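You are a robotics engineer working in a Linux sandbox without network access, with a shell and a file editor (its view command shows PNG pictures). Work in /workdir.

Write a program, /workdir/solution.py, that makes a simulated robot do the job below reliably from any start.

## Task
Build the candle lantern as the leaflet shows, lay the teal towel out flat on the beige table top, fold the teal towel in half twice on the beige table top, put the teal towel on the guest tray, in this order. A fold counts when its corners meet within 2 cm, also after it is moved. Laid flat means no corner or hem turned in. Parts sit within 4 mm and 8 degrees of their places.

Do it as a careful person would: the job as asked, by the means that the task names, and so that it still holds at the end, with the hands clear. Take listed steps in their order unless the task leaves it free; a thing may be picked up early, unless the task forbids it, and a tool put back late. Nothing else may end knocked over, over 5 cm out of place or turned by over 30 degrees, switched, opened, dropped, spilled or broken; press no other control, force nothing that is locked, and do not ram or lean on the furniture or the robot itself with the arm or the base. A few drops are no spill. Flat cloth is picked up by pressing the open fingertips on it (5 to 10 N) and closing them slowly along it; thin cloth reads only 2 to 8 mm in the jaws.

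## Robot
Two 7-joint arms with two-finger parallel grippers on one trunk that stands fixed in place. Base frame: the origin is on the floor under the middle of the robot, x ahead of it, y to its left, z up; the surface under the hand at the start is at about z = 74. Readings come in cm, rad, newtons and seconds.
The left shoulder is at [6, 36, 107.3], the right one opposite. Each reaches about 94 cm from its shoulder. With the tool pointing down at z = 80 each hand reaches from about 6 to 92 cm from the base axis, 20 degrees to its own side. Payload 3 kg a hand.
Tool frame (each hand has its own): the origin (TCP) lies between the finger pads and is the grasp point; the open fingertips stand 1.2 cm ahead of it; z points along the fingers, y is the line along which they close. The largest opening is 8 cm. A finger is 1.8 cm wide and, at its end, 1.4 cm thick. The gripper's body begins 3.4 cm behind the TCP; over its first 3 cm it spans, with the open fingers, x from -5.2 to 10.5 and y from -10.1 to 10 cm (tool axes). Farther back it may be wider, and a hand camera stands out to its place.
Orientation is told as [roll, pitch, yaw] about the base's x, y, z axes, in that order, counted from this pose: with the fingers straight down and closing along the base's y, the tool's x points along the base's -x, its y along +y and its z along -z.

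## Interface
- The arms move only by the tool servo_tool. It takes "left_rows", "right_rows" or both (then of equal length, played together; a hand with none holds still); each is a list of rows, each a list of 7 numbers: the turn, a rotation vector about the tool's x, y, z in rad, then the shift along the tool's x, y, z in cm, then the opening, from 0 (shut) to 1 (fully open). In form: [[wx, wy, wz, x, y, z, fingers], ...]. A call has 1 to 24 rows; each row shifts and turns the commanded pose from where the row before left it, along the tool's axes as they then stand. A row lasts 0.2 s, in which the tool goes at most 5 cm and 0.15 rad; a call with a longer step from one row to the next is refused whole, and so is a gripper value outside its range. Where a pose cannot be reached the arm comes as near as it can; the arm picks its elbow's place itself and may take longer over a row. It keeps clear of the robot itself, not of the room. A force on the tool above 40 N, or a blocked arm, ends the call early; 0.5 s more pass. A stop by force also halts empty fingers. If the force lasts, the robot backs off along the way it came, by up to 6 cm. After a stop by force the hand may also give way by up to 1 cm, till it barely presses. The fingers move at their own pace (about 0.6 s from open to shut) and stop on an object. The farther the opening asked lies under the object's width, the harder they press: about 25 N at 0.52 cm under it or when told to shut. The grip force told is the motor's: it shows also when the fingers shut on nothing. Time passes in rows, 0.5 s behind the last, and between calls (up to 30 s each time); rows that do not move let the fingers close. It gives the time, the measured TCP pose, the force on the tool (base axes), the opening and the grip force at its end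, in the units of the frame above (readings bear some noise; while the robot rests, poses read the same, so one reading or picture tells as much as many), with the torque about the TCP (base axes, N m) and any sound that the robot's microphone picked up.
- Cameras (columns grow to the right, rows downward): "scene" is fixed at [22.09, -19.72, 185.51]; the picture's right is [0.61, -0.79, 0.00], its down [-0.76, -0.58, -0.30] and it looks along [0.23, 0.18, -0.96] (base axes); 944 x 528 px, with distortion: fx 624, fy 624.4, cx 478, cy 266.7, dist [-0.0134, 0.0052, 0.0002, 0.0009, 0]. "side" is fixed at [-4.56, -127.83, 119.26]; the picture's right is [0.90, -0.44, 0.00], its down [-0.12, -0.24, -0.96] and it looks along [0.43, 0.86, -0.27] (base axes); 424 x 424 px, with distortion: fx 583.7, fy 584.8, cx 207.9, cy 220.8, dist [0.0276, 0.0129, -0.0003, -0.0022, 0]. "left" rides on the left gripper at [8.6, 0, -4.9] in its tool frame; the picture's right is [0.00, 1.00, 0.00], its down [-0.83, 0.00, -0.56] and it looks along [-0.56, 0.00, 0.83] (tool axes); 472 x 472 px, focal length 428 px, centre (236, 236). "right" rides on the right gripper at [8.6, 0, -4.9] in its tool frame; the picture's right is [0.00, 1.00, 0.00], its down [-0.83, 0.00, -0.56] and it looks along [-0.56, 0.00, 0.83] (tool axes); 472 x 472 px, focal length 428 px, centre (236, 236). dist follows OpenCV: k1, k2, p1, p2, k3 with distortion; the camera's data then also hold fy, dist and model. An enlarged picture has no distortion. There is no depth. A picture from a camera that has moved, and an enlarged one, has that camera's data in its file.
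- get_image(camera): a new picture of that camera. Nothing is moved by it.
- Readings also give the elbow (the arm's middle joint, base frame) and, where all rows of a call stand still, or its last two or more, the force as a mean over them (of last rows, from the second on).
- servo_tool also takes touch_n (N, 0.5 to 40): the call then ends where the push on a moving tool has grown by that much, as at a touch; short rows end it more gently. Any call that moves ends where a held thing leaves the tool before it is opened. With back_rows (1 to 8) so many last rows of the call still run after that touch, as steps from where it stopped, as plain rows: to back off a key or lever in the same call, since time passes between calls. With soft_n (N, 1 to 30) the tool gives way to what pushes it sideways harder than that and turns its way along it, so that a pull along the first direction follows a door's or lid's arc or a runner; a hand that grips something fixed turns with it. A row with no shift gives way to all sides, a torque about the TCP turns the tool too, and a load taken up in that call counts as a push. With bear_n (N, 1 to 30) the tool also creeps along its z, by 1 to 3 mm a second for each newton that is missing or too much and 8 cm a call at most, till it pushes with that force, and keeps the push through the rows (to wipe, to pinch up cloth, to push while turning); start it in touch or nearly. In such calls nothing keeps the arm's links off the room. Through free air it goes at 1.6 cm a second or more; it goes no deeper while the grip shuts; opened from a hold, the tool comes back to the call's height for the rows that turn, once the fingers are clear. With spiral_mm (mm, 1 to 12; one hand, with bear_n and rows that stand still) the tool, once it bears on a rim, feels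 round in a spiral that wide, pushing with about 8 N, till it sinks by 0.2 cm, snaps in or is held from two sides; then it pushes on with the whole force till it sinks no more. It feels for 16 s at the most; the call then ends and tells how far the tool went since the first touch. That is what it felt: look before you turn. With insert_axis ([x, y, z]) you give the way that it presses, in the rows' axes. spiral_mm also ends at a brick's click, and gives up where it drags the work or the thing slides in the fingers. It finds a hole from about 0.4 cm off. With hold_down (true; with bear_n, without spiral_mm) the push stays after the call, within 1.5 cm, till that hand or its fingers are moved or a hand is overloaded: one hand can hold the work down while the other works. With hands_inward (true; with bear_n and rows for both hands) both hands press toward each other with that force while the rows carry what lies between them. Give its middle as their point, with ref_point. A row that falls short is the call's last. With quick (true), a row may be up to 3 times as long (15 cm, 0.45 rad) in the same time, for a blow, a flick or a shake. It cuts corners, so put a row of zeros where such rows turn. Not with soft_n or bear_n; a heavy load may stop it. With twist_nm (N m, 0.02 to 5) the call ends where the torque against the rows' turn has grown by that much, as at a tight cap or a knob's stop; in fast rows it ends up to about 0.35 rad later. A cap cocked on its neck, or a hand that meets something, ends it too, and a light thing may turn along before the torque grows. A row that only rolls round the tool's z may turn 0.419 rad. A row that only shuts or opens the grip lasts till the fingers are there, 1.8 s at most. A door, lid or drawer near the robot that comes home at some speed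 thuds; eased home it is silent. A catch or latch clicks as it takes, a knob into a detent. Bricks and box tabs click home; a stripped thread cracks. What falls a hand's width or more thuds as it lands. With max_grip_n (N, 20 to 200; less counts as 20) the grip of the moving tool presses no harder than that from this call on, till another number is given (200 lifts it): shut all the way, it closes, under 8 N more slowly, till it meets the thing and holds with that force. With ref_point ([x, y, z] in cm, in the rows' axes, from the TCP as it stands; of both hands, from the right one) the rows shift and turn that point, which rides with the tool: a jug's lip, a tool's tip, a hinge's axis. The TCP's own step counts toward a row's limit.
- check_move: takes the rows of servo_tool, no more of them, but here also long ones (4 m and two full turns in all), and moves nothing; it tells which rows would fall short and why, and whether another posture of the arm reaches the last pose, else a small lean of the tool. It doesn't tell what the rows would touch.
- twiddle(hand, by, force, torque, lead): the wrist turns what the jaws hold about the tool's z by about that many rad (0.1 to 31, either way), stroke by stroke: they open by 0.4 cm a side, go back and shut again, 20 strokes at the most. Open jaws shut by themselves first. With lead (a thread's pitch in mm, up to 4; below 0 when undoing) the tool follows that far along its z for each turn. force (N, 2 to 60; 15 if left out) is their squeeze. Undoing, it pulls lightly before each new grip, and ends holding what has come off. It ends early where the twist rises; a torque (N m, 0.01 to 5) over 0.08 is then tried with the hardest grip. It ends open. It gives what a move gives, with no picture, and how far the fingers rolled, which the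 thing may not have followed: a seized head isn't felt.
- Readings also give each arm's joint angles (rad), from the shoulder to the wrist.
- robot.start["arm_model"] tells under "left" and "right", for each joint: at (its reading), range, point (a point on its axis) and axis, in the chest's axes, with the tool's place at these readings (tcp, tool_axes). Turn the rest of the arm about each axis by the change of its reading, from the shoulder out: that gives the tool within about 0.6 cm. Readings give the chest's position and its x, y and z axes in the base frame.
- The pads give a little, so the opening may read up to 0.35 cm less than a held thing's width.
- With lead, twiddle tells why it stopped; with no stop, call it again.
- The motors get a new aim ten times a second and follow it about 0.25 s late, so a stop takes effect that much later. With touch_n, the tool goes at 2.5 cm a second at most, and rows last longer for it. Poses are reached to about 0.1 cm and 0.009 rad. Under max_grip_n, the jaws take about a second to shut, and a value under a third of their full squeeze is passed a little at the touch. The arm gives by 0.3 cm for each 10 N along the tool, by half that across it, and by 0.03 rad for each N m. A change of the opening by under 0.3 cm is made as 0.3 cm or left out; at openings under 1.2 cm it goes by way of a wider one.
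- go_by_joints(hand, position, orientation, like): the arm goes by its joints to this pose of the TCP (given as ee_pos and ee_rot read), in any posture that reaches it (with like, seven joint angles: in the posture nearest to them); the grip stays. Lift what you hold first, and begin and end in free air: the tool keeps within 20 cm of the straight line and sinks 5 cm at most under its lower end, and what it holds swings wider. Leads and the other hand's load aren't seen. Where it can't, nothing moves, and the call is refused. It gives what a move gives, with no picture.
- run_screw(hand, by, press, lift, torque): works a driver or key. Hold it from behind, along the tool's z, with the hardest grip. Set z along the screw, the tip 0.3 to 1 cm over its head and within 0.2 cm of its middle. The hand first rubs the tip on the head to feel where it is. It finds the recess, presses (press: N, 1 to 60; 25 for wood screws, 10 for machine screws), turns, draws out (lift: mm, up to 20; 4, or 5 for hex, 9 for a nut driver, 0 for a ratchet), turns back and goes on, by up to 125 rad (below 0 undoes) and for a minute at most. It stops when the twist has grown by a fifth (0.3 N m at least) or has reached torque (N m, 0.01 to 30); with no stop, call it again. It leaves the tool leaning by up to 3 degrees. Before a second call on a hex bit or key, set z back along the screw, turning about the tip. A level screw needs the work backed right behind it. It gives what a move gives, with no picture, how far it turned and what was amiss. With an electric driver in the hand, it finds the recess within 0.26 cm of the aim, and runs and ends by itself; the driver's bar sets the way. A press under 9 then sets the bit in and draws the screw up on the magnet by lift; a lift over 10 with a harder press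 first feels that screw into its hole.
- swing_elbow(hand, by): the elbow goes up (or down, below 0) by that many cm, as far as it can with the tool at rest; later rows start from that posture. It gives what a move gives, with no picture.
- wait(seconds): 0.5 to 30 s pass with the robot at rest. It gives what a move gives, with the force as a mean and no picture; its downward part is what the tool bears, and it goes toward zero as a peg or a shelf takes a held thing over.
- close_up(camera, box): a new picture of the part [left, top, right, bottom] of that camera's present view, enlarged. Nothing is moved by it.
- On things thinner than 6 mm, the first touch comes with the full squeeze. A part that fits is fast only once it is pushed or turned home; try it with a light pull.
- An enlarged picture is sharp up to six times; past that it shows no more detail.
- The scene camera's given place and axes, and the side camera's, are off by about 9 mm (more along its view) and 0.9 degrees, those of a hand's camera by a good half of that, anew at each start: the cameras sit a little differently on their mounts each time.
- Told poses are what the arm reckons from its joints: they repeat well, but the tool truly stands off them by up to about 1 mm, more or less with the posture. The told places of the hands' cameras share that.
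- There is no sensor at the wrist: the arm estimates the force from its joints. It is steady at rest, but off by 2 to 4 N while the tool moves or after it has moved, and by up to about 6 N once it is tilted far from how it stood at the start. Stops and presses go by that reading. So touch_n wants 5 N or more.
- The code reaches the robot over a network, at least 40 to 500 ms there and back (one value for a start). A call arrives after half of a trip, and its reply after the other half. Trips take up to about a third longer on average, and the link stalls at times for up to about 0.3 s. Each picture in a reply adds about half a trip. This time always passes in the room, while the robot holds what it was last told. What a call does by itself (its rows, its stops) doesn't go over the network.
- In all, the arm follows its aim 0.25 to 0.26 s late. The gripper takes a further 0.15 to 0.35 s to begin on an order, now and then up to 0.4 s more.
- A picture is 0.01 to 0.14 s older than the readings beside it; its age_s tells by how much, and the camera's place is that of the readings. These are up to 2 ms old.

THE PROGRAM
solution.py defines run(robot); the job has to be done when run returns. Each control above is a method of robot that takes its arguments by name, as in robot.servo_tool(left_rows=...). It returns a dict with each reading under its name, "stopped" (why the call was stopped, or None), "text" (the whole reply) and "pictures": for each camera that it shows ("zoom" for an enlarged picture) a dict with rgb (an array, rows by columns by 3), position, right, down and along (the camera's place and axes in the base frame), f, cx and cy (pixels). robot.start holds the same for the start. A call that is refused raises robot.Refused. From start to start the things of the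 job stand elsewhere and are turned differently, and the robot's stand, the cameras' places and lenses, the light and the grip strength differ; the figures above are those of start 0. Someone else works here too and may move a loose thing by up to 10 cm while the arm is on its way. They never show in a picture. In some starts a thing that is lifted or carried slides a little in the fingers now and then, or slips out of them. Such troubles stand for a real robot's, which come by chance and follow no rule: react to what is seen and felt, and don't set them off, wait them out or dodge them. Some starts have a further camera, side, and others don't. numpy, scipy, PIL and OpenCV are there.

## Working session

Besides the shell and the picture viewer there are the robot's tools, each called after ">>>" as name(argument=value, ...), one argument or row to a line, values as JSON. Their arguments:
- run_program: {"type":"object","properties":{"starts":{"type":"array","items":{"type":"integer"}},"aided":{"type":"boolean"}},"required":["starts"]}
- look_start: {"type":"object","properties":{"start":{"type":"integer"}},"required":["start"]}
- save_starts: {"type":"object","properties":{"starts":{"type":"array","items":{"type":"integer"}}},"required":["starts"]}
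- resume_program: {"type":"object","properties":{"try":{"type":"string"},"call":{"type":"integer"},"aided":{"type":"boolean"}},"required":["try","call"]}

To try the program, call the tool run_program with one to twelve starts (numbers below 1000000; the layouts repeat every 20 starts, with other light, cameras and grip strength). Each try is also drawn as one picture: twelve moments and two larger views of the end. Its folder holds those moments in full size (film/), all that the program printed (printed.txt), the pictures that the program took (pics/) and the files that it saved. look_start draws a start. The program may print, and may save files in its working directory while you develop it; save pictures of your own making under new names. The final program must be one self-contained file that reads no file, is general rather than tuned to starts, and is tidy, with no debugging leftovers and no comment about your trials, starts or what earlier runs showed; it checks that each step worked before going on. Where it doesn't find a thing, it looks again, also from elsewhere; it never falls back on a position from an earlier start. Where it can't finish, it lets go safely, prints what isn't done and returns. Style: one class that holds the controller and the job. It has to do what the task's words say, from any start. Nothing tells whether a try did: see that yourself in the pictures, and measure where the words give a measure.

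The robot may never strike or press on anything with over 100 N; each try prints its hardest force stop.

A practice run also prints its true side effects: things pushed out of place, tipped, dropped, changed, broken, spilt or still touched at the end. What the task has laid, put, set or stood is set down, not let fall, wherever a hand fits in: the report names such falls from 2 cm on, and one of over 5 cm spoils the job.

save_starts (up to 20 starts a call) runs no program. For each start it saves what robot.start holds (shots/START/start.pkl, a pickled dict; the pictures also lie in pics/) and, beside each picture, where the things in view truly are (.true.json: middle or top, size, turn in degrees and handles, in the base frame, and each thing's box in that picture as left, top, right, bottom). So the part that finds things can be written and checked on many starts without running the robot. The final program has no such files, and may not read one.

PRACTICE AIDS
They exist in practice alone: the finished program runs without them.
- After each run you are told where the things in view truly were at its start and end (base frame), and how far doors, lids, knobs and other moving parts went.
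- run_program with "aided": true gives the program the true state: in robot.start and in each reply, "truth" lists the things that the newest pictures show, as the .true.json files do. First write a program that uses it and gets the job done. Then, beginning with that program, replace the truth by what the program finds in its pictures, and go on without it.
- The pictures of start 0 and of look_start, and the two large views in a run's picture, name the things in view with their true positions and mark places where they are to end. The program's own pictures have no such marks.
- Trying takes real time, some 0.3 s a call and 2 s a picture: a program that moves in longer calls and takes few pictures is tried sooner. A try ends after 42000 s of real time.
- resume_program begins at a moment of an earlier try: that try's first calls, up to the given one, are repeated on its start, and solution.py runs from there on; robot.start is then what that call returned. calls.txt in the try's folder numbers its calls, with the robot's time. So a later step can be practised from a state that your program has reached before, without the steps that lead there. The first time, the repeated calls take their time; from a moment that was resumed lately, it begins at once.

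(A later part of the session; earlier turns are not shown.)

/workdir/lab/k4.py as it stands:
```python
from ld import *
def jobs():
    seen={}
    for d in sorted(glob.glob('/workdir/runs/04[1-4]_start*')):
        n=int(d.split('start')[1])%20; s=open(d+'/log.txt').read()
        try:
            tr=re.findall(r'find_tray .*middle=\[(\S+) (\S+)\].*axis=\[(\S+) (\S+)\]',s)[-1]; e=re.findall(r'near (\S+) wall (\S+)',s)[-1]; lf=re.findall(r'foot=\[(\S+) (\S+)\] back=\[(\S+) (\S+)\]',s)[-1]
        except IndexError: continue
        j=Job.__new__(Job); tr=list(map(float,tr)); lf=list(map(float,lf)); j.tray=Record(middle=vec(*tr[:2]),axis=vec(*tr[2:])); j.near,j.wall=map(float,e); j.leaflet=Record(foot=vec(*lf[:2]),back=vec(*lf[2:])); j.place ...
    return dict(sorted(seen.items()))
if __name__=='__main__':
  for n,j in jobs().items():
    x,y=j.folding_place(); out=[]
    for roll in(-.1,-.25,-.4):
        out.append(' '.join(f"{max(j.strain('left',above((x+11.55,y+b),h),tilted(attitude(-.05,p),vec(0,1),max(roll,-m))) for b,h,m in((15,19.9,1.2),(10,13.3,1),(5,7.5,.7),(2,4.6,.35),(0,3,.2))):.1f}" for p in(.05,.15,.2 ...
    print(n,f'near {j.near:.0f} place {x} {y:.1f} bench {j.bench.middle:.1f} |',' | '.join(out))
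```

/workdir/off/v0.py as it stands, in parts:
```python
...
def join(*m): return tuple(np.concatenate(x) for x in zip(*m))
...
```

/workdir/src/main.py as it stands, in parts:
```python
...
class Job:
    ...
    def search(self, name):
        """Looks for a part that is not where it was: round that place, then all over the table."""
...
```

```bash
cd /workdir && cat > tools/f2g.py <<'EOF'
import sys,glob,json,re,numpy as np
def g(v): return ' '.join(f'{x:.1f}' for x in np.ravel(v))
for run in sys.argv[1:]:
  for d in sorted(glob.glob(f'runs/{run}_start*')):
    try: lines=open(d+'/log.txt').read().split('\n')
    except: continue
    st=0; box=''
    for l in lines:
        if l.startswith('DATA') and '"half"' in l: st=1; r=json.loads(l[5:]); H=np.array(r['K'])[r['O']]; top=r.get('top'); continue
        if st==1 and ' pinch ' in l:
            m=re.search(r'L\[(.*?)\] g([\d.]+) f\[(.*?)\] R\[(.*?)\] g([\d.]+)',l)
            if not m: st=0; continue
            gl,gr=m[2],m[5]; pl=m[1]; pr=m[4]; st=2; continue
        if st in(2,4) and 'look_at_towel' in l:
            m=re.search(r'area (\d+) ([\d.x]+) at \[(.*?)\] ax \[(.*?)\]',l)
            if m: box=f'{m[1]} {m[2]} ax{m[4]}'
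            continue
        if st in(2,4) and l.startswith('DATA') and '"meas"' in l:
            r=json.loads(l[5:])
            if st==4 and not r['floor']: continue
            L=np.array(r['K'])[r['O']]; u=np.array(r['u']); M=np.c_[u,[-u[1],u[0]]]
            s=' | '.join(g(q) for q in (L[1:,:2]-L[0,:2])@M)
            if st==2: print(run,d.split('start')[1].rjust(3),f'g {gl} {gr} L[{pl}] R[{pr}] top{top}',box,'|',s,f"s{r['spread']:.1f}"); st=4
            else: print('            T',box,'|',s); st=0
EOF
python3 tools/f2g.py 046 045 044 | cut -c1-200
```

```text
046 160 g 0.92 1.11 L[61.5 7.8 77.5] R[61.5 -8.4 77.4] top1.5 355 23.5x16.0 ax-0.03 1.00 | -0.4 0.7 | -0.9 0.9 | 1.3 0.3 s2.2
            T 336 23.9x15.9 ax1.00 0.04 | -0.2 0.3 | -0.5 0.8 | 1.4 0.4
046 162 g 0.54 0.9 L[51.0 14.4 77.4] R[50.7 -1.6 77.4] top3.5 355 23.2x16.3 ax0.02 1.00 | 0.1 1.0 | -0.3 1.4 | 2.5 0.8 s2.9
            T 335 24.1x15.9 ax0.99 0.15 | 0.8 0.3 | 0.7 0.8 | 3.2 0.5
046 166 g 0.84 1.19 L[66.4 7.6 77.2] R[66.2 -8.9 77.3] top3.7 354 23.2x16.2 ax0.00 1.00 | -0.3 0.4 | -0.7 0.3 | 1.4 -0.4 s2.3
            T 338 23.6x16.0 ax0.99 0.10 | -0.5 0.2 | -0.8 0.1 | 0.6 -1.0
046 168 g 0.92 1.4 L[52.4 8.7 77.4] R[52.6 -7.9 77.6] top3.7 358 23.6x16.0 ax0.00 1.00 | -0.1 1.5 | -0.7 0.9 | 1.2 0.4 s2.3
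            T 340 23.9x16.0 ax0.99 0.13 | 0.4 1.2 | -0.2 0.6 | 1.7 0.6
046 169 g 0.93 0.74 L[59.6 10.8 77.4] R[59.4 -5.7 77.5] top2.8 374 23.7x17.1 ax0.11 0.99 | -0.3 0.9 | -1.9 1.1 | -0.1 0.5 s2.2
            T 357 23.9x16.4 ax1.00 0.02 | 1.1 0.5 | -2.2 1.5 | -0.7 0.8
046 170 g 0.87 0.87 L[62.5 7.9 77.4] R[62.2 -8.4 77.3] top2.8 358 23.4x16.0 ax0.00 1.00 | -0.2 0.5 | -0.8 0.9 | 1.2 -0.1 s2.4
            T 350 23.6x16.2 ax1.00 0.06 | 0.0 0.3 | -0.6 0.7 | 1.1 0.2
046 172 g 0.79 0.86 L[62.4 7.9 77.3] R[62.2 -8.3 77.3] top3.7 352 23.0x16.0 ax0.00 1.00 | 0.2 0.8 | -0.6 0.8 | 2.2 0.3 s2.7
            T 335 23.3x16.1 ax0.99 0.10 | 0.1 0.7 | -0.6 0.8 | 1.4 0.3
046 175 g 0.46 0.81 L[68.2 9.8 77.4] R[67.7 -6.7 77.2] top3.8 368 23.4x16.8 ax0.04 1.00 | -0.0 0.9 | -0.2 1.5 | 3.0 0.3 s3.6
046 175 g 0.96 0.98 L[68.1 9.7 77.3] R[67.7 -6.5 77.1] top3.3 352 23.4x15.9 ax0.02 1.00 | -0.3 0.8 | -0.5 0.7 | 0.8 0.2 s1.8
046 178 g 0.86 0.92 L[67.5 10.2 77.3] R[67.9 -5.8 77.4] top3.7 355 23.4x16.2 ax-0.02 1.00 | -0.3 0.6 | -0.6 0.3 | 1.3 -0.4 s2.1
            T 329 23.9x15.9 ax0.99 0.15 | -0.1 0.0 | -0.1 -0.2 | 1.5 -0.3
046 179 g 0.81 0.86 L[53.8 8.5 77.5] R[53.8 -7.8 77.3] top3.6 355 23.5x16.0 ax-0.04 1.00 | 0.5 1.3 | -0.7 1.1 | 1.5 0.7 s2.4
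            T 338 23.6x16.0 ax1.00 0.07 | 0.6 1.1 | -0.1 0.9 | 1.8 0.9
046 199 g 0.85 0.67 L[53.8 8.1 77.5] R[53.8 -7.9 77.4] top3.8 360 23.3x16.5 ax0.02 1.00 | 0.1 0.6 | -0.8 1.1 | 1.2 -0.5 s2.5
            T 356 23.9x16.2 ax1.00 0.03 | -0.1 0.5 | -0.9 0.8 | 1.1 -0.0
046 277 g 0.56 0.59 L[62.3 8.7 77.4] R[62.4 -7.3 77.4] top3.6 354 23.3x16.5 ax0.03 1.00 | 0.3 0.7 | 0.1 0.7 | 3.8 -1.7 s4.5
046 277 g 0.56 0.63 L[62.7 8.0 77.4] R[62.1 -8.2 77.6] top3.5 359 23.1x16.6 ax0.02 1.00 | 0.4 0.8 | 0.4 1.3 | 4.3 -0.2 s4.4
045 141 g 0.78 0.56 L[59.1 6.1 77.2] R[58.4 -9.6 77.5] top4.5 351 23.4x16.3 ax0.07 1.00 | 1.5 1.0 | -0.1 -0.0 | 3.0 1.1 s3.1
            T 359 24.2x16.2 ax1.00 0.10 | 1.4 0.9 | -0.6 0.1 | 2.0 1.4
045 142 g 0.97 1.29 L[51.4 13.9 77.5] R[51.1 -2.2 77.5] top4.9 354 23.2x16.2 ax0.00 1.00 | 0.0 0.9 | -0.4 1.3 | 1.6 0.6 s2.3
            T 338 23.7x15.8 ax0.99 0.16 | 0.3 0.4 | 0.3 0.7 | 2.3 0.6
045 143 g 0.49 0.88 L[64.2 8.0 77.2] R[64.1 -8.1 77.3] top4.5 357 23.2x16.4 ax0.00 1.00 | 0.1 0.7 | -0.2 1.2 | 2.5 0.5 s2.9
045 143 g 0.53 0.84 L[64.2 7.5 77.3] R[63.9 -8.7 77.4] top1.6 361 23.9x16.2 ax0.02 1.00 | -0.6 -0.3 | -0.4 0.9 | 2.3 0.4 s2.5
            T 347 24.6x16.0 ax1.00 0.10 | -0.2 -0.5 | -0.0 0.8 | 1.7 1.2
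045 144 g 0.98 1.2 L[52.8 8.4 77.3] R[53.2 -7.8 77.6] top4.3 347 23.1x16.1 ax0.03 1.00 | 0.3 0.9 | 0.7 1.1 | 3.6 0.3 s3.3
045 144 g 0.7 0.82 L[52.7 8.3 77.3] R[52.9 -7.9 77.4] top1.6 357 23.4x16.0 ax0.00 1.00 | 0.1 0.5 | -0.3 0.9 | 2.4 0.3 s2.6
            T 343 23.8x15.9 ax0.98 0.18 | 0.5 0.0 | 0.2 0.5 | 2.1 0.4
045 145 g 0.9 0.66 L[67.0 9.6 77.2] R[67.2 -6.8 77.3] top3.4 359 23.1x16.4 ax-0.02 1.00 | 0.0 1.1 | -0.5 1.1 | 1.8 0.1 s2.5
            T 359 24.1x16.2 ax1.00 0.03 | -0.1 1.1 | -0.4 1.2 | 1.4 1.1
045 145 g 0.92 0.87 L[67.0 9.3 77.3] R[67.5 -6.9 77.3] top1.5 353 24.0x16.3 ax-0.03 1.00 | 0.1 0.6 | -1.1 -0.2 | 0.8 -0.6 s2.3
            T 354 24.1x16.3 ax1.00 0.08 | -0.1 0.4 | -0.9 -0.2 | 0.8 0.3
045 147 g 0.9 0.94 L[61.7 7.3 77.5] R[61.5 -8.8 77.5] top1.6 357 23.8x16.0 ax0.00 1.00 | -0.4 0.1 | -0.8 1.1 | 1.0 0.7 s1.9
            T 335 24.4x15.8 ax-1.00 0.07 | -0.1 -0.0 | -0.2 1.1 | 1.2 0.9
045 148 g 0.82 1.32 L[52.2 8.3 77.4] R[52.5 -7.4 77.5] top4.1 356 23.2x16.2 ax0.00 1.00 | 0.0 1.0 | -1.0 1.3 | 1.6 -1.1 s3.4
            T 352 23.9x16.3 ax0.99 0.13 | -0.1 1.1 | -0.8 1.2 | 1.5 1.0
045 151 g 0.57 0.86 L[61.9 7.8 77.3] R[61.5 -8.1 77.5] top3.5 354 23.0x16.6 ax0.00 1.00 | 0.3 1.1 | -1.1 0.8 | 1.8 0.2 s2.9
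            T 346 23.9x16.0 ax0.99 0.12 | 0.6 0.8 | -0.7 0.7 | 1.3 0.8
045 153 g 1.22 0.86 L[69.3 11.9 77.3] R[69.1 -3.9 77.2] top4.3 357 23.8x16.0 ax0.00 1.00 | -0.4 0.7 | -0.9 1.5 | 1.1 0.9 s2.1
            T 343 24.0x15.8 ax1.00 0.01 | -0.5 0.4 | -0.5 1.2 | 1.1 0.9
045 154 g 0.55 0.74 L[69.7 12.9 77.3] R[70.1 -3.2 77.2] top1.6 356 23.2x16.5 ax-0.02 1.00 | 0.0 0.2 | -1.2 -0.3 | 1.6 -0.6 s2.8
            T 363 24.0x16.6 ax1.00 0.09 | -0.1 0.3 | -1.3 -0.2 | 0.8 0.4
045 154 g 0.81 0.85 L[69.6 12.8 77.3] R[69.8 -3.2 77.3] top3.9 351 23.7x16.0 ax-0.05 1.00 | -0.2 1.0 | -0.8 1.0 | 1.1 0.2 s2.4
            T 356 23.6x16.3 ax1.00 0.10 | -0.2 0.8 | -0.7 0.8 | 1.3 0.6
045 156 g 0.71 1.39 L[61.6 7.3 77.5] R[61.6 -8.9 77.4] top1.8 361 23.6x16.2 ax-0.05 1.00 | 0.5 0.9 | -1.5 1.1 | 0.8 0.9 s2.4
            T 356 24.0x16.5 ax1.00 0.09 | 0.7 0.6 | -1.2 0.9 | 0.9 1.1
045 156 g 0.9 0.78 L[61.4 7.6 77.4] R[61.7 -8.2 77.4] top4.0 363 23.4x16.4 ax-0.00 1.00 | 0.1 0.6 | -1.2 0.0 | 0.3 -0.7 s2.3
            T 357 23.7x16.6 ax1.00 0.09 | 0.3 0.6 | -1.5 -0.2 | -0.0 -0.2
044 120 g 0.75 1.3 L[61.3 7.5 77.4] R[61.0 -8.5 77.5] top1.9 353 23.2x16.2 ax0.00 1.00 | -1.5 -1.8 | -0.1 0.4 | 1.0 -0.3 s2.3
044 123 g 1.3 0.88 L[64.7 7.2 77.4] R[64.3 -8.9 77.3] top2.3 361 23.2x16.7 ax0.02 1.00 | -1.2 0.9 | -1.1 1.2 | 2.2 -1.3 s4.1
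044 128 g 0.93 1.21 L[52.0 8.2 77.5] R[51.8 -8.0 77.4] top1.4 350 23.4x16.0 ax0.00 1.00 | -0.2 0.4 | -0.4 0.2 | 1.7 -0.3 s2.2
            T 348 24.1x16.0 ax0.99 0.16 | 0.3 0.1 | 0.1 -0.0 | 2.1 0.7
044 129 g 0.66 0.74 L[58.4 6.8 77.3] R[57.9 -9.2 77.3] top1.7 360 23.3x16.5 ax0.03 1.00 | -0.8 -0.4 | -1.5 0.4 | 0.4 -0.6 s2.4
            T 352 23.6x16.9 ax1.00 0.02 | -0.9 -0.4 | -1.8 0.1 | 0.0 0.0
044 133 g 1.3 1.12 L[68.8 10.8 77.2] R[68.8 -5.5 77.3] top2.1 354 23.5x16.0 ax-0.02 1.00 | -0.2 0.4 | -1.0 0.3 | 0.9 -0.8 s2.2
            T 349 23.6x16.3 ax1.00 0.09 | -0.2 0.2 | -0.9 0.1 | 0.7 -0.2
044 138 g 0.66 1.16 L[67.4 8.3 77.3] R[67.0 -7.9 77.4] top1.6 357 23.2x16.7 ax-0.02 1.00 | -0.6 -0.6 | -1.7 -0.2 | 0.5 -0.6 s2.2
            T 348 23.9x16.5 ax1.00 0.07 | -0.7 -0.6 | -1.6 -0.4 | 0.4 -0.5
```

```bash
cd /workdir && cat > tools/f2h.py <<'EOF'
import sys,glob,json,re,numpy as np
def g(v): return ' '.join(f'{x:.1f}' for x in np.ravel(v))
def pts(l): return np.array([[float(x) for x in m.split()] for m in re.findall(r'\[(-?[\d.]+ -?[\d.]+ -?[\d.]+)\]',l.split('->')[1].split(' open')[0])][:4])
for run in sys.argv[1:]:
  for d in sorted(glob.glob(f'runs/{run}_start*')):
    try: lines=open(d+'/log.txt').read().split('\n'); arm={int(l.split()[0]):l for l in open(d+'/arm.txt')}
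    except: continue
    st=0
    for l in lines:
        if l.startswith('DATA') and '"half"' in l: st=1; r=json.loads(l[5:]); O=r['O']; H=np.array(r['K'])[O]; continue
        if st==1 and ' pinch ' in l:
            m=re.search(r'L\[(.*?)\] g([\d.]+) f\[(.*?)\] R\[(.*?)\] g([\d.]+)',l)
            if not m: st=0; continue
            n=int(re.search(r'#(\d+)',l)[1]); P=pts(l)[O]; pl=np.array(m[1].split(),float)-[0,0,74]
            gs=[re.findall(r'\] ([\d.]+) \[',arm[k]) for k in range(n-2,n+2) if k in arm]
            out=f"{run} {d.split('start')[1].rjust(3)} gaps {' '.join('/'.join(x) for x in gs)} hem {g(H[2:,0]-pl[0])} P3 {g(P[2]-pl*[1,1,0])} P4 {g(P[3]-pl*[1,1,0])}"; st=2; continue
        if st==2 and ' release ' in l:
            P=pts(l)[O]; out+=f' | rel {g(P[2]-P[0])}, {g(P[3]-P[0])}'; st=3; continue
        if st==3 and ' turn_out ' in l:
            P=pts(l)[O]; print(out,f'| out {g((P[2]-P[0])[:2])}, {g((P[3]-P[0])[:2])}'); st=0
EOF
python3 tools/f2h.py 046 045 | cut -c1-220
```

```text
046 160 gaps 5.4/5.4 0.99/1.18 0.92/1.11 0.86/1.11 hem 4.5 4.6 P3 1.4 2.2 3.4 P4 0.1 2.4 1.9 | rel 6.6 0.7 5.6, 7.2 0.3 3.4 | out -0.9 0.9, 1.3 0.3
046 162 gaps 5.4/5.4 0.61/1.01 0.54/0.9 0.5/0.86 hem 4.5 4.2 P3 0.6 3.6 2.7 P4 0.0 1.8 2.1 | rel 6.9 1.2 5.0, 7.9 -0.5 3.6 | out -0.3 1.4, 2.5 0.7
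046 166 gaps 5.4/5.4 0.89/1.22 0.84/1.19 0.81/0.73 hem 4.4 4.9 P3 1.0 2.5 3.2 P4 0.0 2.1 1.6 | rel 7.2 0.1 4.4, 7.2 -0.4 2.6 | out -0.7 0.3, 1.4 -0.4
046 168 gaps 5.4/5.4 0.98/1.4 0.92/1.4 0.9/1.43 hem 4.3 4.7 P3 0.2 2.2 2.9 P4 -0.2 1.8 1.9 | rel 6.1 0.8 4.8, 6.7 0.5 3.3 | out -0.7 0.9, 1.2 0.4
046 169 gaps 5.4/5.4 1.04/0.93 0.93/0.74 0.89/0.7 hem 4.5 4.6 P3 0.7 2.8 3.3 P4 0.4 2.2 1.7 | rel 5.3 1.1 5.0, 6.1 0.4 4.0 | out -1.8 1.3, 0.0 0.5
046 170 gaps 5.4/5.35 0.98/1.01 0.87/0.87 0.84/0.84 hem 4.5 4.8 P3 1.2 2.6 2.7 P4 0.1 2.1 1.9 | rel 7.5 0.7 4.0, 7.2 -0.1 2.5 | out -0.8 0.9, 1.2 -0.1
046 172 gaps 5.4/5.36 0.94/0.94 0.79/0.86 0.76/0.86 hem 5.0 4.5 P3 0.8 2.6 2.5 P4 0.0 1.9 1.7 | rel 7.4 0.4 5.3, 7.5 0.0 3.5 | out -0.6 0.8, 2.2 0.3
046 175 gaps 5.4/5.36 0.65/1.01 0.46/0.81 0.46/0.79 hem 4.4 4.4 P3 0.4 3.3 2.7 P4 0.9 1.7 2.1 | rel 7.7 0.9 4.9, 6.1 -1.1 3.5 | out -0.1 1.5, 3.0 0.2
046 175 gaps 5.4/5.38 1.04/1.08 0.96/0.98 0.92/0.95 hem 4.4 5.1 P3 1.2 2.5 3.0 P4 0.1 2.4 1.7 | rel 6.9 0.6 4.0, 7.2 0.1 2.8 | out -0.5 0.7, 0.8 0.2
046 178 gaps 5.4/5.4 0.95/1.04 0.86/0.92 0.86/0.94 hem 4.3 4.5 P3 1.0 2.6 3.3 P4 -0.1 1.8 1.8 | rel 6.7 0.4 5.0, 7.2 -0.3 3.2 | out -0.6 0.3, 1.3 -0.4
046 179 gaps 5.4/5.4 0.94/1.01 0.81/0.86 0.78/0.85 hem 4.3 4.2 P3 1.3 2.3 3.0 P4 0.1 2.2 2.0 | rel 7.4 1.0 4.8, 7.6 0.6 3.0 | out -0.7 1.1, 1.5 0.8
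046 199 gaps 5.4/5.4 1.04/0.7 0.85/0.67 0.85/0.63 hem 4.6 4.6 P3 0.8 3.2 3.4 P4 -0.1 1.8 1.9 | rel 6.7 0.8 4.5, 6.9 -0.5 2.7 | out -0.8 1.1, 1.2 -0.5
046 277 gaps 5.41/5.41 0.59/0.59 0.56/0.59 0.56/0.56 hem 4.4 4.1 P3 0.0 2.3 2.8 P4 0.4 1.9 2.6 | rel 7.5 -0.3 4.0, 5.9 -1.8 2.5 | out 0.1 0.7, 3.7 -1.8
046 277 gaps 5.41/5.41 0.56/0.66 0.56/0.63 0.53/0.63 hem 4.6 4.2 P3 0.3 2.2 3.1 P4 0.5 1.9 2.5 | rel 6.9 -0.5 5.2, 5.8 -0.4 2.6 | out 0.4 1.3, 4.3 -0.3
045 141 gaps 5.4/5.35 0.87/0.67 0.78/0.56 0.76/0.53 hem 4.6 3.2 P3 0.5 1.8 2.8 P4 0.3 3.1 2.5 | rel 8.4 -1.2 5.5, 7.7 0.3 4.5 | out -0.1 0.0, 3.1 0.9
045 142 gaps 5.36/5.36 1.14/1.34 0.97/1.29 0.95/0.77 hem 4.5 4.4 P3 0.9 2.9 3.6 P4 0.6 2.4 1.9 | rel 7.1 1.1 4.8, 7.6 0.6 2.9 | out -0.4 1.3, 1.6 0.6
045 143 gaps 5.36/5.4 0.54/0.89 0.49/0.88 0.48/0.8 hem 4.3 4.2 P3 0.6 3.0 2.3 P4 0.1 1.8 1.8 | rel 6.6 1.2 5.6, 7.6 0.2 4.3 | out -0.2 1.2, 2.5 0.5
045 143 gaps 5.4/5.4 0.56/0.94 0.53/0.84 0.52/0.83 hem 4.2 4.9 P3 0.2 3.2 3.2 P4 0.1 1.9 2.6 | rel 6.7 0.2 5.3, 7.3 -0.9 4.6 | out -0.4 0.9, 2.3 0.4
045 144 gaps 5.4/5.4 1.06/1.2 0.98/1.2 1.01/1.2 hem 4.3 2.4 P3 0.3 3.1 3.8 P4 0.1 1.7 1.7 | rel 5.9 1.1 4.8, 6.5 0.2 3.9 | out 0.7 1.1, 3.6 0.2
045 144 gaps 5.4/5.4 0.82/0.86 0.7/0.82 0.67/0.79 hem 4.6 4.5 P3 0.6 3.0 2.3 P4 0.6 1.9 1.9 | rel 7.9 0.6 4.5, 7.7 0.0 3.8 | out -0.3 0.9, 2.4 0.3
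045 145 gaps 5.4/5.4 1.01/0.68 0.9/0.66 0.88/0.66 hem 4.4 4.4 P3 0.7 2.6 3.4 P4 -0.2 1.8 1.8 | rel 6.8 1.1 4.7, 7.1 0.3 3.0 | out -0.5 1.1, 1.8 0.1
045 145 gaps 5.37/5.4 1.04/0.89 0.92/0.87 0.9/0.85 hem 4.7 4.9 P3 1.3 2.1 3.0 P4 0.0 2.2 1.8 | rel 7.0 -0.1 3.4, 6.9 -0.4 2.0 | out -1.1 -0.2, 0.8 -0.6
045 147 gaps 5.41/5.41 1.06/1.06 0.9/0.94 0.87/0.92 hem 4.4 5.1 P3 1.1 2.7 3.4 P4 0.2 2.7 2.0 | rel 6.5 0.7 5.3, 7.2 0.5 3.9 | out -0.8 1.1, 1.0 0.7
045 148 gaps 5.4/5.4 0.99/1.33 0.82/1.32 0.81/1.31 hem 4.7 4.7 P3 1.2 3.0 2.5 P4 -0.2 1.1 1.8 | rel 6.9 1.1 4.5, 6.8 -1.0 2.4 | out -1.0 1.3, 1.6 -1.1
045 151 gaps 5.41/5.38 0.57/0.91 0.57/0.86 0.55/0.86 hem 4.7 4.3 P3 0.4 2.5 3.8 P4 -0.1 1.8 1.6 | rel 7.6 0.9 4.6, 7.9 -0.2 3.4 | out -1.1 0.8, 1.8 0.2
045 153 gaps 5.41/5.41 1.34/0.86 1.22/0.86 1.25/0.8 hem 4.5 5.0 P3 1.4 2.3 3.6 P4 0.5 2.2 1.6 | rel 6.5 1.0 5.4, 7.2 0.7 2.6 | out -0.9 1.5, 1.1 0.9
045 154 gaps 5.4/5.4 0.55/0.78 0.55/0.74 0.52/0.74 hem 4.6 4.8 P3 0.5 2.9 2.3 P4 0.0 2.1 1.9 | rel 6.5 -0.4 6.0, 6.4 -1.8 4.7 | out -1.2 -0.3, 1.6 -0.6
045 154 gaps 5.4/5.4 0.93/0.93 0.81/0.85 0.81/0.85 hem 4.4 4.5 P3 1.0 3.0 2.5 P4 -0.1 2.6 1.7 | rel 7.3 1.1 3.4, 7.1 0.5 1.8 | out -0.8 1.0, 1.1 0.2
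045 156 gaps 5.4/5.4 0.76/1.4 0.71/1.39 0.7/1.39 hem 4.7 4.5 P3 0.7 2.4 3.2 P4 0.2 2.4 1.9 | rel 7.7 0.1 4.4, 6.6 0.7 2.8 | out -1.5 1.0, 0.8 0.9
045 156 gaps 5.4/5.4 0.95/0.85 0.9/0.78 0.85/0.71 hem 4.6 4.9 P3 0.9 2.5 3.4 P4 0.0 2.3 1.7 | rel 6.2 -0.2 4.8, 6.8 -0.6 3.1 | out -1.2 0.0, 0.3 -0.7
045 159 gaps 5.41/5.41 0.78/1.22 0.71/0.88 0.71/0.88 hem 4.0 4.7 P3 0.8 2.3 5.4 P4 -0.1 2.1 2.0 | rel 3.9 -23.3 0.0, -0.7 -21.1 0.0 | out 30.8 -43.0, 21.4 -4.0
045 159 gaps 5.37/5.37 0.99/1.09 0.95/0.99 0.95/0.95 hem 4.3 4.5 P3 1.2 2.6 3.1 P4 0.1 2.5 1.9 | rel 6.6 -23.7 0.0, 3.9 -23.0 0.0 | out -20.8 37.2, -23.7 -2.0
```

```bash
cd /workdir && grep -n -A32 "first_fold" runs/046_start169/log.txt | grep -v DATA | cut -c1-260 | sed -n 1,40p; grep -n "find_edges\|find_leaflet" runs/046_start169/log.txt | cut -c1-200; grep -n '"flat"\|"half"' runs/046_start169/log.txt | cut -c1-220
```

```text
124:567s #275 first_fold  -> towel(area 678 30.4x23.2 at [49.3 3.1] ax [1.00 0.00] tips [64 -8]103 [34 14]107 [35 -8]108 [64 14]110) 
126-580s #280  pinch 5.4 2.8 -> () [35.2 13.3 0.3] [60.0 13.0 1.7] [60.3 13.6 3.3] [35.2 14.2 1.7] open 0.44 | L[59.6 10.8 77.4] g0.93 f[1 -1 -4] R[59.4 -5.7 77.5] g0.74 f[-1 -0 -2]
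127-585s #282   release 3.2 -> None [36.0 13.3 0.3] [42.1 13.7 4.3] [41.3 14.4 5.3] [36.0 14.2 1.7] open 0.24 | L[40.9 11.5 78.2] g3.22 f[-1 0 -1] R[41.4 -5.2 78.2] g3.26 f[0 -2 -1]
128-588s #283  turn_out 3.2 -> None [36.0 13.4 0.3] [36.0 13.9 2.5] [34.2 14.7 1.2] [35.8 14.3 0.8] open 0.28 | L[35.6 11.5 86.2] g3.22 f[-2 -2 -2] R[36.0 -5.2 86.1] g3.18 f[-0 -2 -0]
129-598s #288   look_at_towel  -> towel(area 374 23.7x17.1 at [40.8 3.3] ax [0.11 0.99] tips [34 15]122 [50 13]122 [47 -9]125 [32 -6]130) v60 T [36.0 13.4 0.3] [36.0 13.9 2.5] [34.2 14.7 1.2] [35.8 14.3 0.8] open 0.28
131-612s #295   pinch 3.1 4.5 0.8 -> () [37.3 13.5 0.3] [38.0 12.7 3.5] [36.1 14.0 2.3] [37.7 13.8 2.4] open 0.27 | R[38.0 11.0 79.0] g0.52 f[0 -1 -3]
132-616s #297   release 3.9 -> None [36.4 13.6 0.3] [34.7 14.1 1.9] [33.4 15.3 0.6] [36.1 14.2 0.8] open 0.28 | R[34.4 11.5 78.0] g3.92 f[-1 -2 -2]
135-631s #305   pinch 3.1 4.5 0.8 -> () [36.3 13.8 0.3] [36.0 13.7 5.4] [34.3 14.6 2.7] [36.1 14.4 1.4] open 0.27 | R[36.7 11.1 78.9] g0.44 f[-0 -2 -0]
136-635s #307   release 3.9 -> None [35.6 14.0 0.3] [33.6 14.8 1.9] [32.6 15.7 -0.5] [35.3 14.7 0.8] open 0.28 | R[33.5 11.8 78.1] g3.92 f[1 -1 -1]
139-The folded towel's corners meet within 1.4 cm.
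140-639s #310  square_up  -> None 
141-639s #310 second_fold  -> [41.93 3.18] 
142-644s #312  find_tray  -> v64 (middle=[55.07 -43.42] length=34.71 width=22.06 axis=[1.00 -0.01])T[55.4, -43.6, 75.1] tilt 0 yaw -90.0
143-648s #314  look_at_towel  -> towel(area 368 23.3x17.1 at [39.9 3.8] ax [0.05 1.00] tips [33 16]106 [31 -5]113 [49 14]117 [47 -8]120 [35 -7]143) v65 T [35.6 14.0 0.3] [33.6 14.8 1.9] [32.6 15.7 -0.5] [35.3 14.7 0.8] open 0.28
144-662s #319  pinch 6.3 4.0 -> () [36.4 14.0 0.3] [34.7 14.7 2.0] [33.0 15.6 0.1] [36.2 14.7 0.8] open 0.24 | R[44.0 3.5 77.9] g1.63 f[0 -1 -3]
145-674s #323  release 6.5 -> None [61.5 -37.6 0.9] [62.3 -36.9 2.6] [63.0 -35.4 1.0] [62.0 -38.7 1.4] open 0.26 | R[51.2 -48.3 78.1] g6.44 f[0 -2 -0]
146-678s #326   look_at_towel  -> towel(area 357 23.9x16.4 at [51.7 -43.1] ax [1.00 0.02] tips [41 -36]115 [63 -35]115 [62 -51]126 [41 -51]131) v66 T [61.5 -37.6 0.9] [62.3 -36.9 2.6] [63.0 -35.4 1.0] [62.0 -38.7 1.4] open 0.26
148-694s #333   pinch 3.1 5.1 1.4 -> () [61.4 -37.7 0.9] [61.8 -37.8 4.8] [62.8 -35.6 1.1] [61.9 -38.9 1.5] open 0.28 | R[59.5 -39.1 79.3] g0.3 f[1 -2 -1]
149-697s #335   release 3.9 -> None [61.4 -37.7 0.9] [62.3 -36.1 2.3] [62.8 -35.5 1.1] [61.9 -38.8 1.4] open 0.28 | R[59.4 -35.6 78.7] g3.89 f[-1 -2 -0]
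152-The folded towel's corners meet within 1.2 cm.
153-702s #338  square_up 0.6 -> None 
154-706s #340  look_at_towel  -> towel(area 366 24.2x16.4 at [51.8 -43.3] ax [-1.00 0.00] tips [41 -35]108 [63 -35]116 [63 -51]130 [41 -51]133 [40 -39]155) v69 T [61.4 -37.7 0.9] [62.3 -36.1 2.3] [62.8 -35.5 1.1] [61.9 -38.8 1.4] open 0.28
155-706s #340 put_on_tray  -> None 
156-Done: the lantern is built and the folded towel lies on the tray.
2:4s #4  find_edges  -> None near 34.0 wall 55.6 T[68.4, -9.0, 74.0]
4:11s #12  find_edges  -> None near 34.0 wall 55.6 T[68.4, -9.0, 74.0]
5:14s #14  find_leaflet 0.6 -> None (foot=[71.60 -1.60] back=[1.00 -0.05])T[80.8, -1.4, 87.3] tilt 0 yaw -92.0
119:DATA {"tag": "flat", "t": 528.1, "v": 58, "K": [[35.1, -21.7, 1.5], [63.9, -22.8, 0.8], [64.7, 21.6, 0.3], [35.5, 21.7, 1.5]], "O": [0, 3, 2, 1], "top": 1.5, "psi": -0.035, "near": 0.38, "far": 0.33}
125:DATA {"tag": "half", "t": 567.1, "v": 59, "K": [[34.6, 13.2, 0.3], [64.2, 13.2, 0.4], [64.1, 13.9, 1.1], [34.5, 14.1, 1.7]], "O": [0, 3, 2, 1], "top": 2.8}
```

```bash
cd /workdir && cat lab/k7.py; python3 lab/k7.py 2>&1 | tail -25
```

```text
from k4 import *
for n,j in jobs().items():
    x,y=j.folding_place(); foot,back=j.leaflet.foot,j.leaflet.back
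    def far(x,y):
        sides = np.clip(y + vec(-2, 24) - foot[1], -LEAFLET.width / 2, LEAFLET.width / 2)
        return np.min(foot[0] - sides * back[1] / back[0]) - x - TOWEL.width / 2
    y0=max(j.tray.middle[1]+24.5,-9.5)
    print(n,f'near {j.near:.1f} wall {j.wall:.0f} tray {j.tray.middle.round(1)} foot {foot.round(1)} back {back.round(2)} place {x} {y:.1f} far {far(x,y):.1f} spare {x-14.75-j.near:.1f} | at y0={y0:.1f} far {far(x,y0):.1f} ymin {j.tray.middle[1]+24.5:.1f} far {far(x,j.tray.middle[1]+24.5):.1f}')
0 near 28.4 wall 51 tray [ 50.1 -48.4] foot [74.8  0.8] back [ 1.   -0.03] place 51.0 -9.4 far 8.7 spare 7.9 | at y0=-9.5 far 8.7 ymin -23.9 far 8.4
1 near 28.8 wall 57 tray [ 50.  -43.5] foot [71.6  7.6] back [0.97 0.23] place 47.5 -9.5 far 7.7 spare 3.9 | at y0=-9.5 far 7.7 ymin -19.0 far 10.0
2 near 23.0 wall 62 tray [ 45.1 -38.6] foot [66.   8.8] back [ 0.98 -0.21] place 41.5 0.4 far 7.5 spare 3.8 | at y0=-9.5 far 5.4 ymin -14.1 far 5.2
3 near 38.4 wall 56 tray [ 60.  -43.5] foot [76.4  3.6] back [ 1.   -0.03] place 53.5 -9.5 far 7.7 spare 0.4 | at y0=-9.5 far 7.7 ymin -19.0 far 7.5
4 near 23.8 wall 67 tray [ 45.  -33.3] foot [69.2 25.6] back [ 0.99 -0.1 ] place 44.5 -8.8 far 7.8 spare 5.9 | at y0=-8.8 far 7.8 ymin -8.8 far 7.8
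5 near 37.4 wall 62 tray [ 60.2 -38.6] foot [80.4 -3.2] back [ 1.   -0.03] place 55.5 -9.5 far 9.9 spare 3.4 | at y0=-9.5 far 9.9 ymin -14.0 far 9.8
6 near 38.2 wall 62 tray [ 60.3 -38.5] foot [79.2 11.2] back [0.98 0.21] place 56.0 -9.0 far 7.6 spare 3.0 | at y0=-9.5 far 7.7 ymin -14.0 far 8.7
7 near 33.4 wall 61 tray [ 55.  -38.4] foot [78.  -4.8] back [ 1.   -0.05] place 51.5 -9.4 far 11.4 spare 3.4 | at y0=-9.5 far 11.4 ymin -13.9 far 11.2
8 near 23.4 wall 66 tray [ 45.  -33.4] foot [68.   8.8] back [ 0.98 -0.21] place 41.5 -8.9 far 7.5 spare 3.4 | at y0=-8.9 far 7.5 ymin -8.9 far 7.5
9 near 33.2 wall 56 tray [ 54.9 -43.9] foot [70.8 -1.6] back [ 1.   -0.03] place 48.0 -9.4 far 7.8 spare 0.0 | at y0=-9.5 far 7.8 ymin -19.4 far 7.5
10 near 33.2 wall 52 tray [ 55.  -48.4] foot [74.8 -2.8] back [1.   0.05] place 51.5 -9.4 far 7.7 spare 3.5 | at y0=-9.5 far 7.7 ymin -23.9 far 8.4
11 near 34.2 wall 66 tray [ 55.1 -33.4] foot [78.8  4.4] back [1.   0.05] place 52.5 -8.9 far 11.0 spare 3.5 | at y0=-8.9 far 11.0 ymin -8.9 far 11.0
12 near 33.2 wall 61 tray [ 55.1 -38.5] foot [76.8 -8. ] back [0.99 0.1 ] place 51.5 -9.5 far 8.4 spare 3.5 | at y0=-9.5 far 8.4 ymin -14.0 far 8.7
13 near 42.6 wall 66 tray [ 65.  -33.8] foot [80.8  4.4] back [1.   0.03] place 58.0 -6.3 far 7.7 spare 0.6 | at y0=-9.3 far 7.7 ymin -9.3 far 7.7
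14 near 41.6 wall 51 tray [ 65.2 -48.3] foot [ 86.8 -10. ] back [ 1.   -0.03] place 59.5 -3.8 far 12.7 spare 3.1 | at y0=-9.5 far 12.5 ymin -23.8 far 12.1
15 near 38.2 wall 65 tray [ 59.9 -33.5] foot [81.6 -1.6] back [ 0.99 -0.1 ] place 56.5 -8.0 far 9.5 spare 3.5 | at y0=-9.0 far 9.4 ymin -9.0 far 9.4
16 near 32.2 wall 62 tray [ 55.1 -38.5] foot [77.2 13.6] back [0.99 0.13] place 51.0 -9.5 far 11.3 spare 4.0 | at y0=-9.5 far 11.3 ymin -14.0 far 11.9
18 near 38.2 wall 51 tray [ 59.8 -48.8] foot [84.  -3.6] back [1.   0.08] place 56.5 -8.3 far 11.2 spare 3.5 | at y0=-9.5 far 11.3 ymin -24.3 far 12.5
19 near 28.0 wall 55 tray [ 49.8 -43.3] foot [68.   1.2] back [ 0.98 -0.21] place 43.0 -9.3 far 7.6 spare 0.2 | at y0=-9.5 far 7.5 ymin -18.8 far 5.8
```

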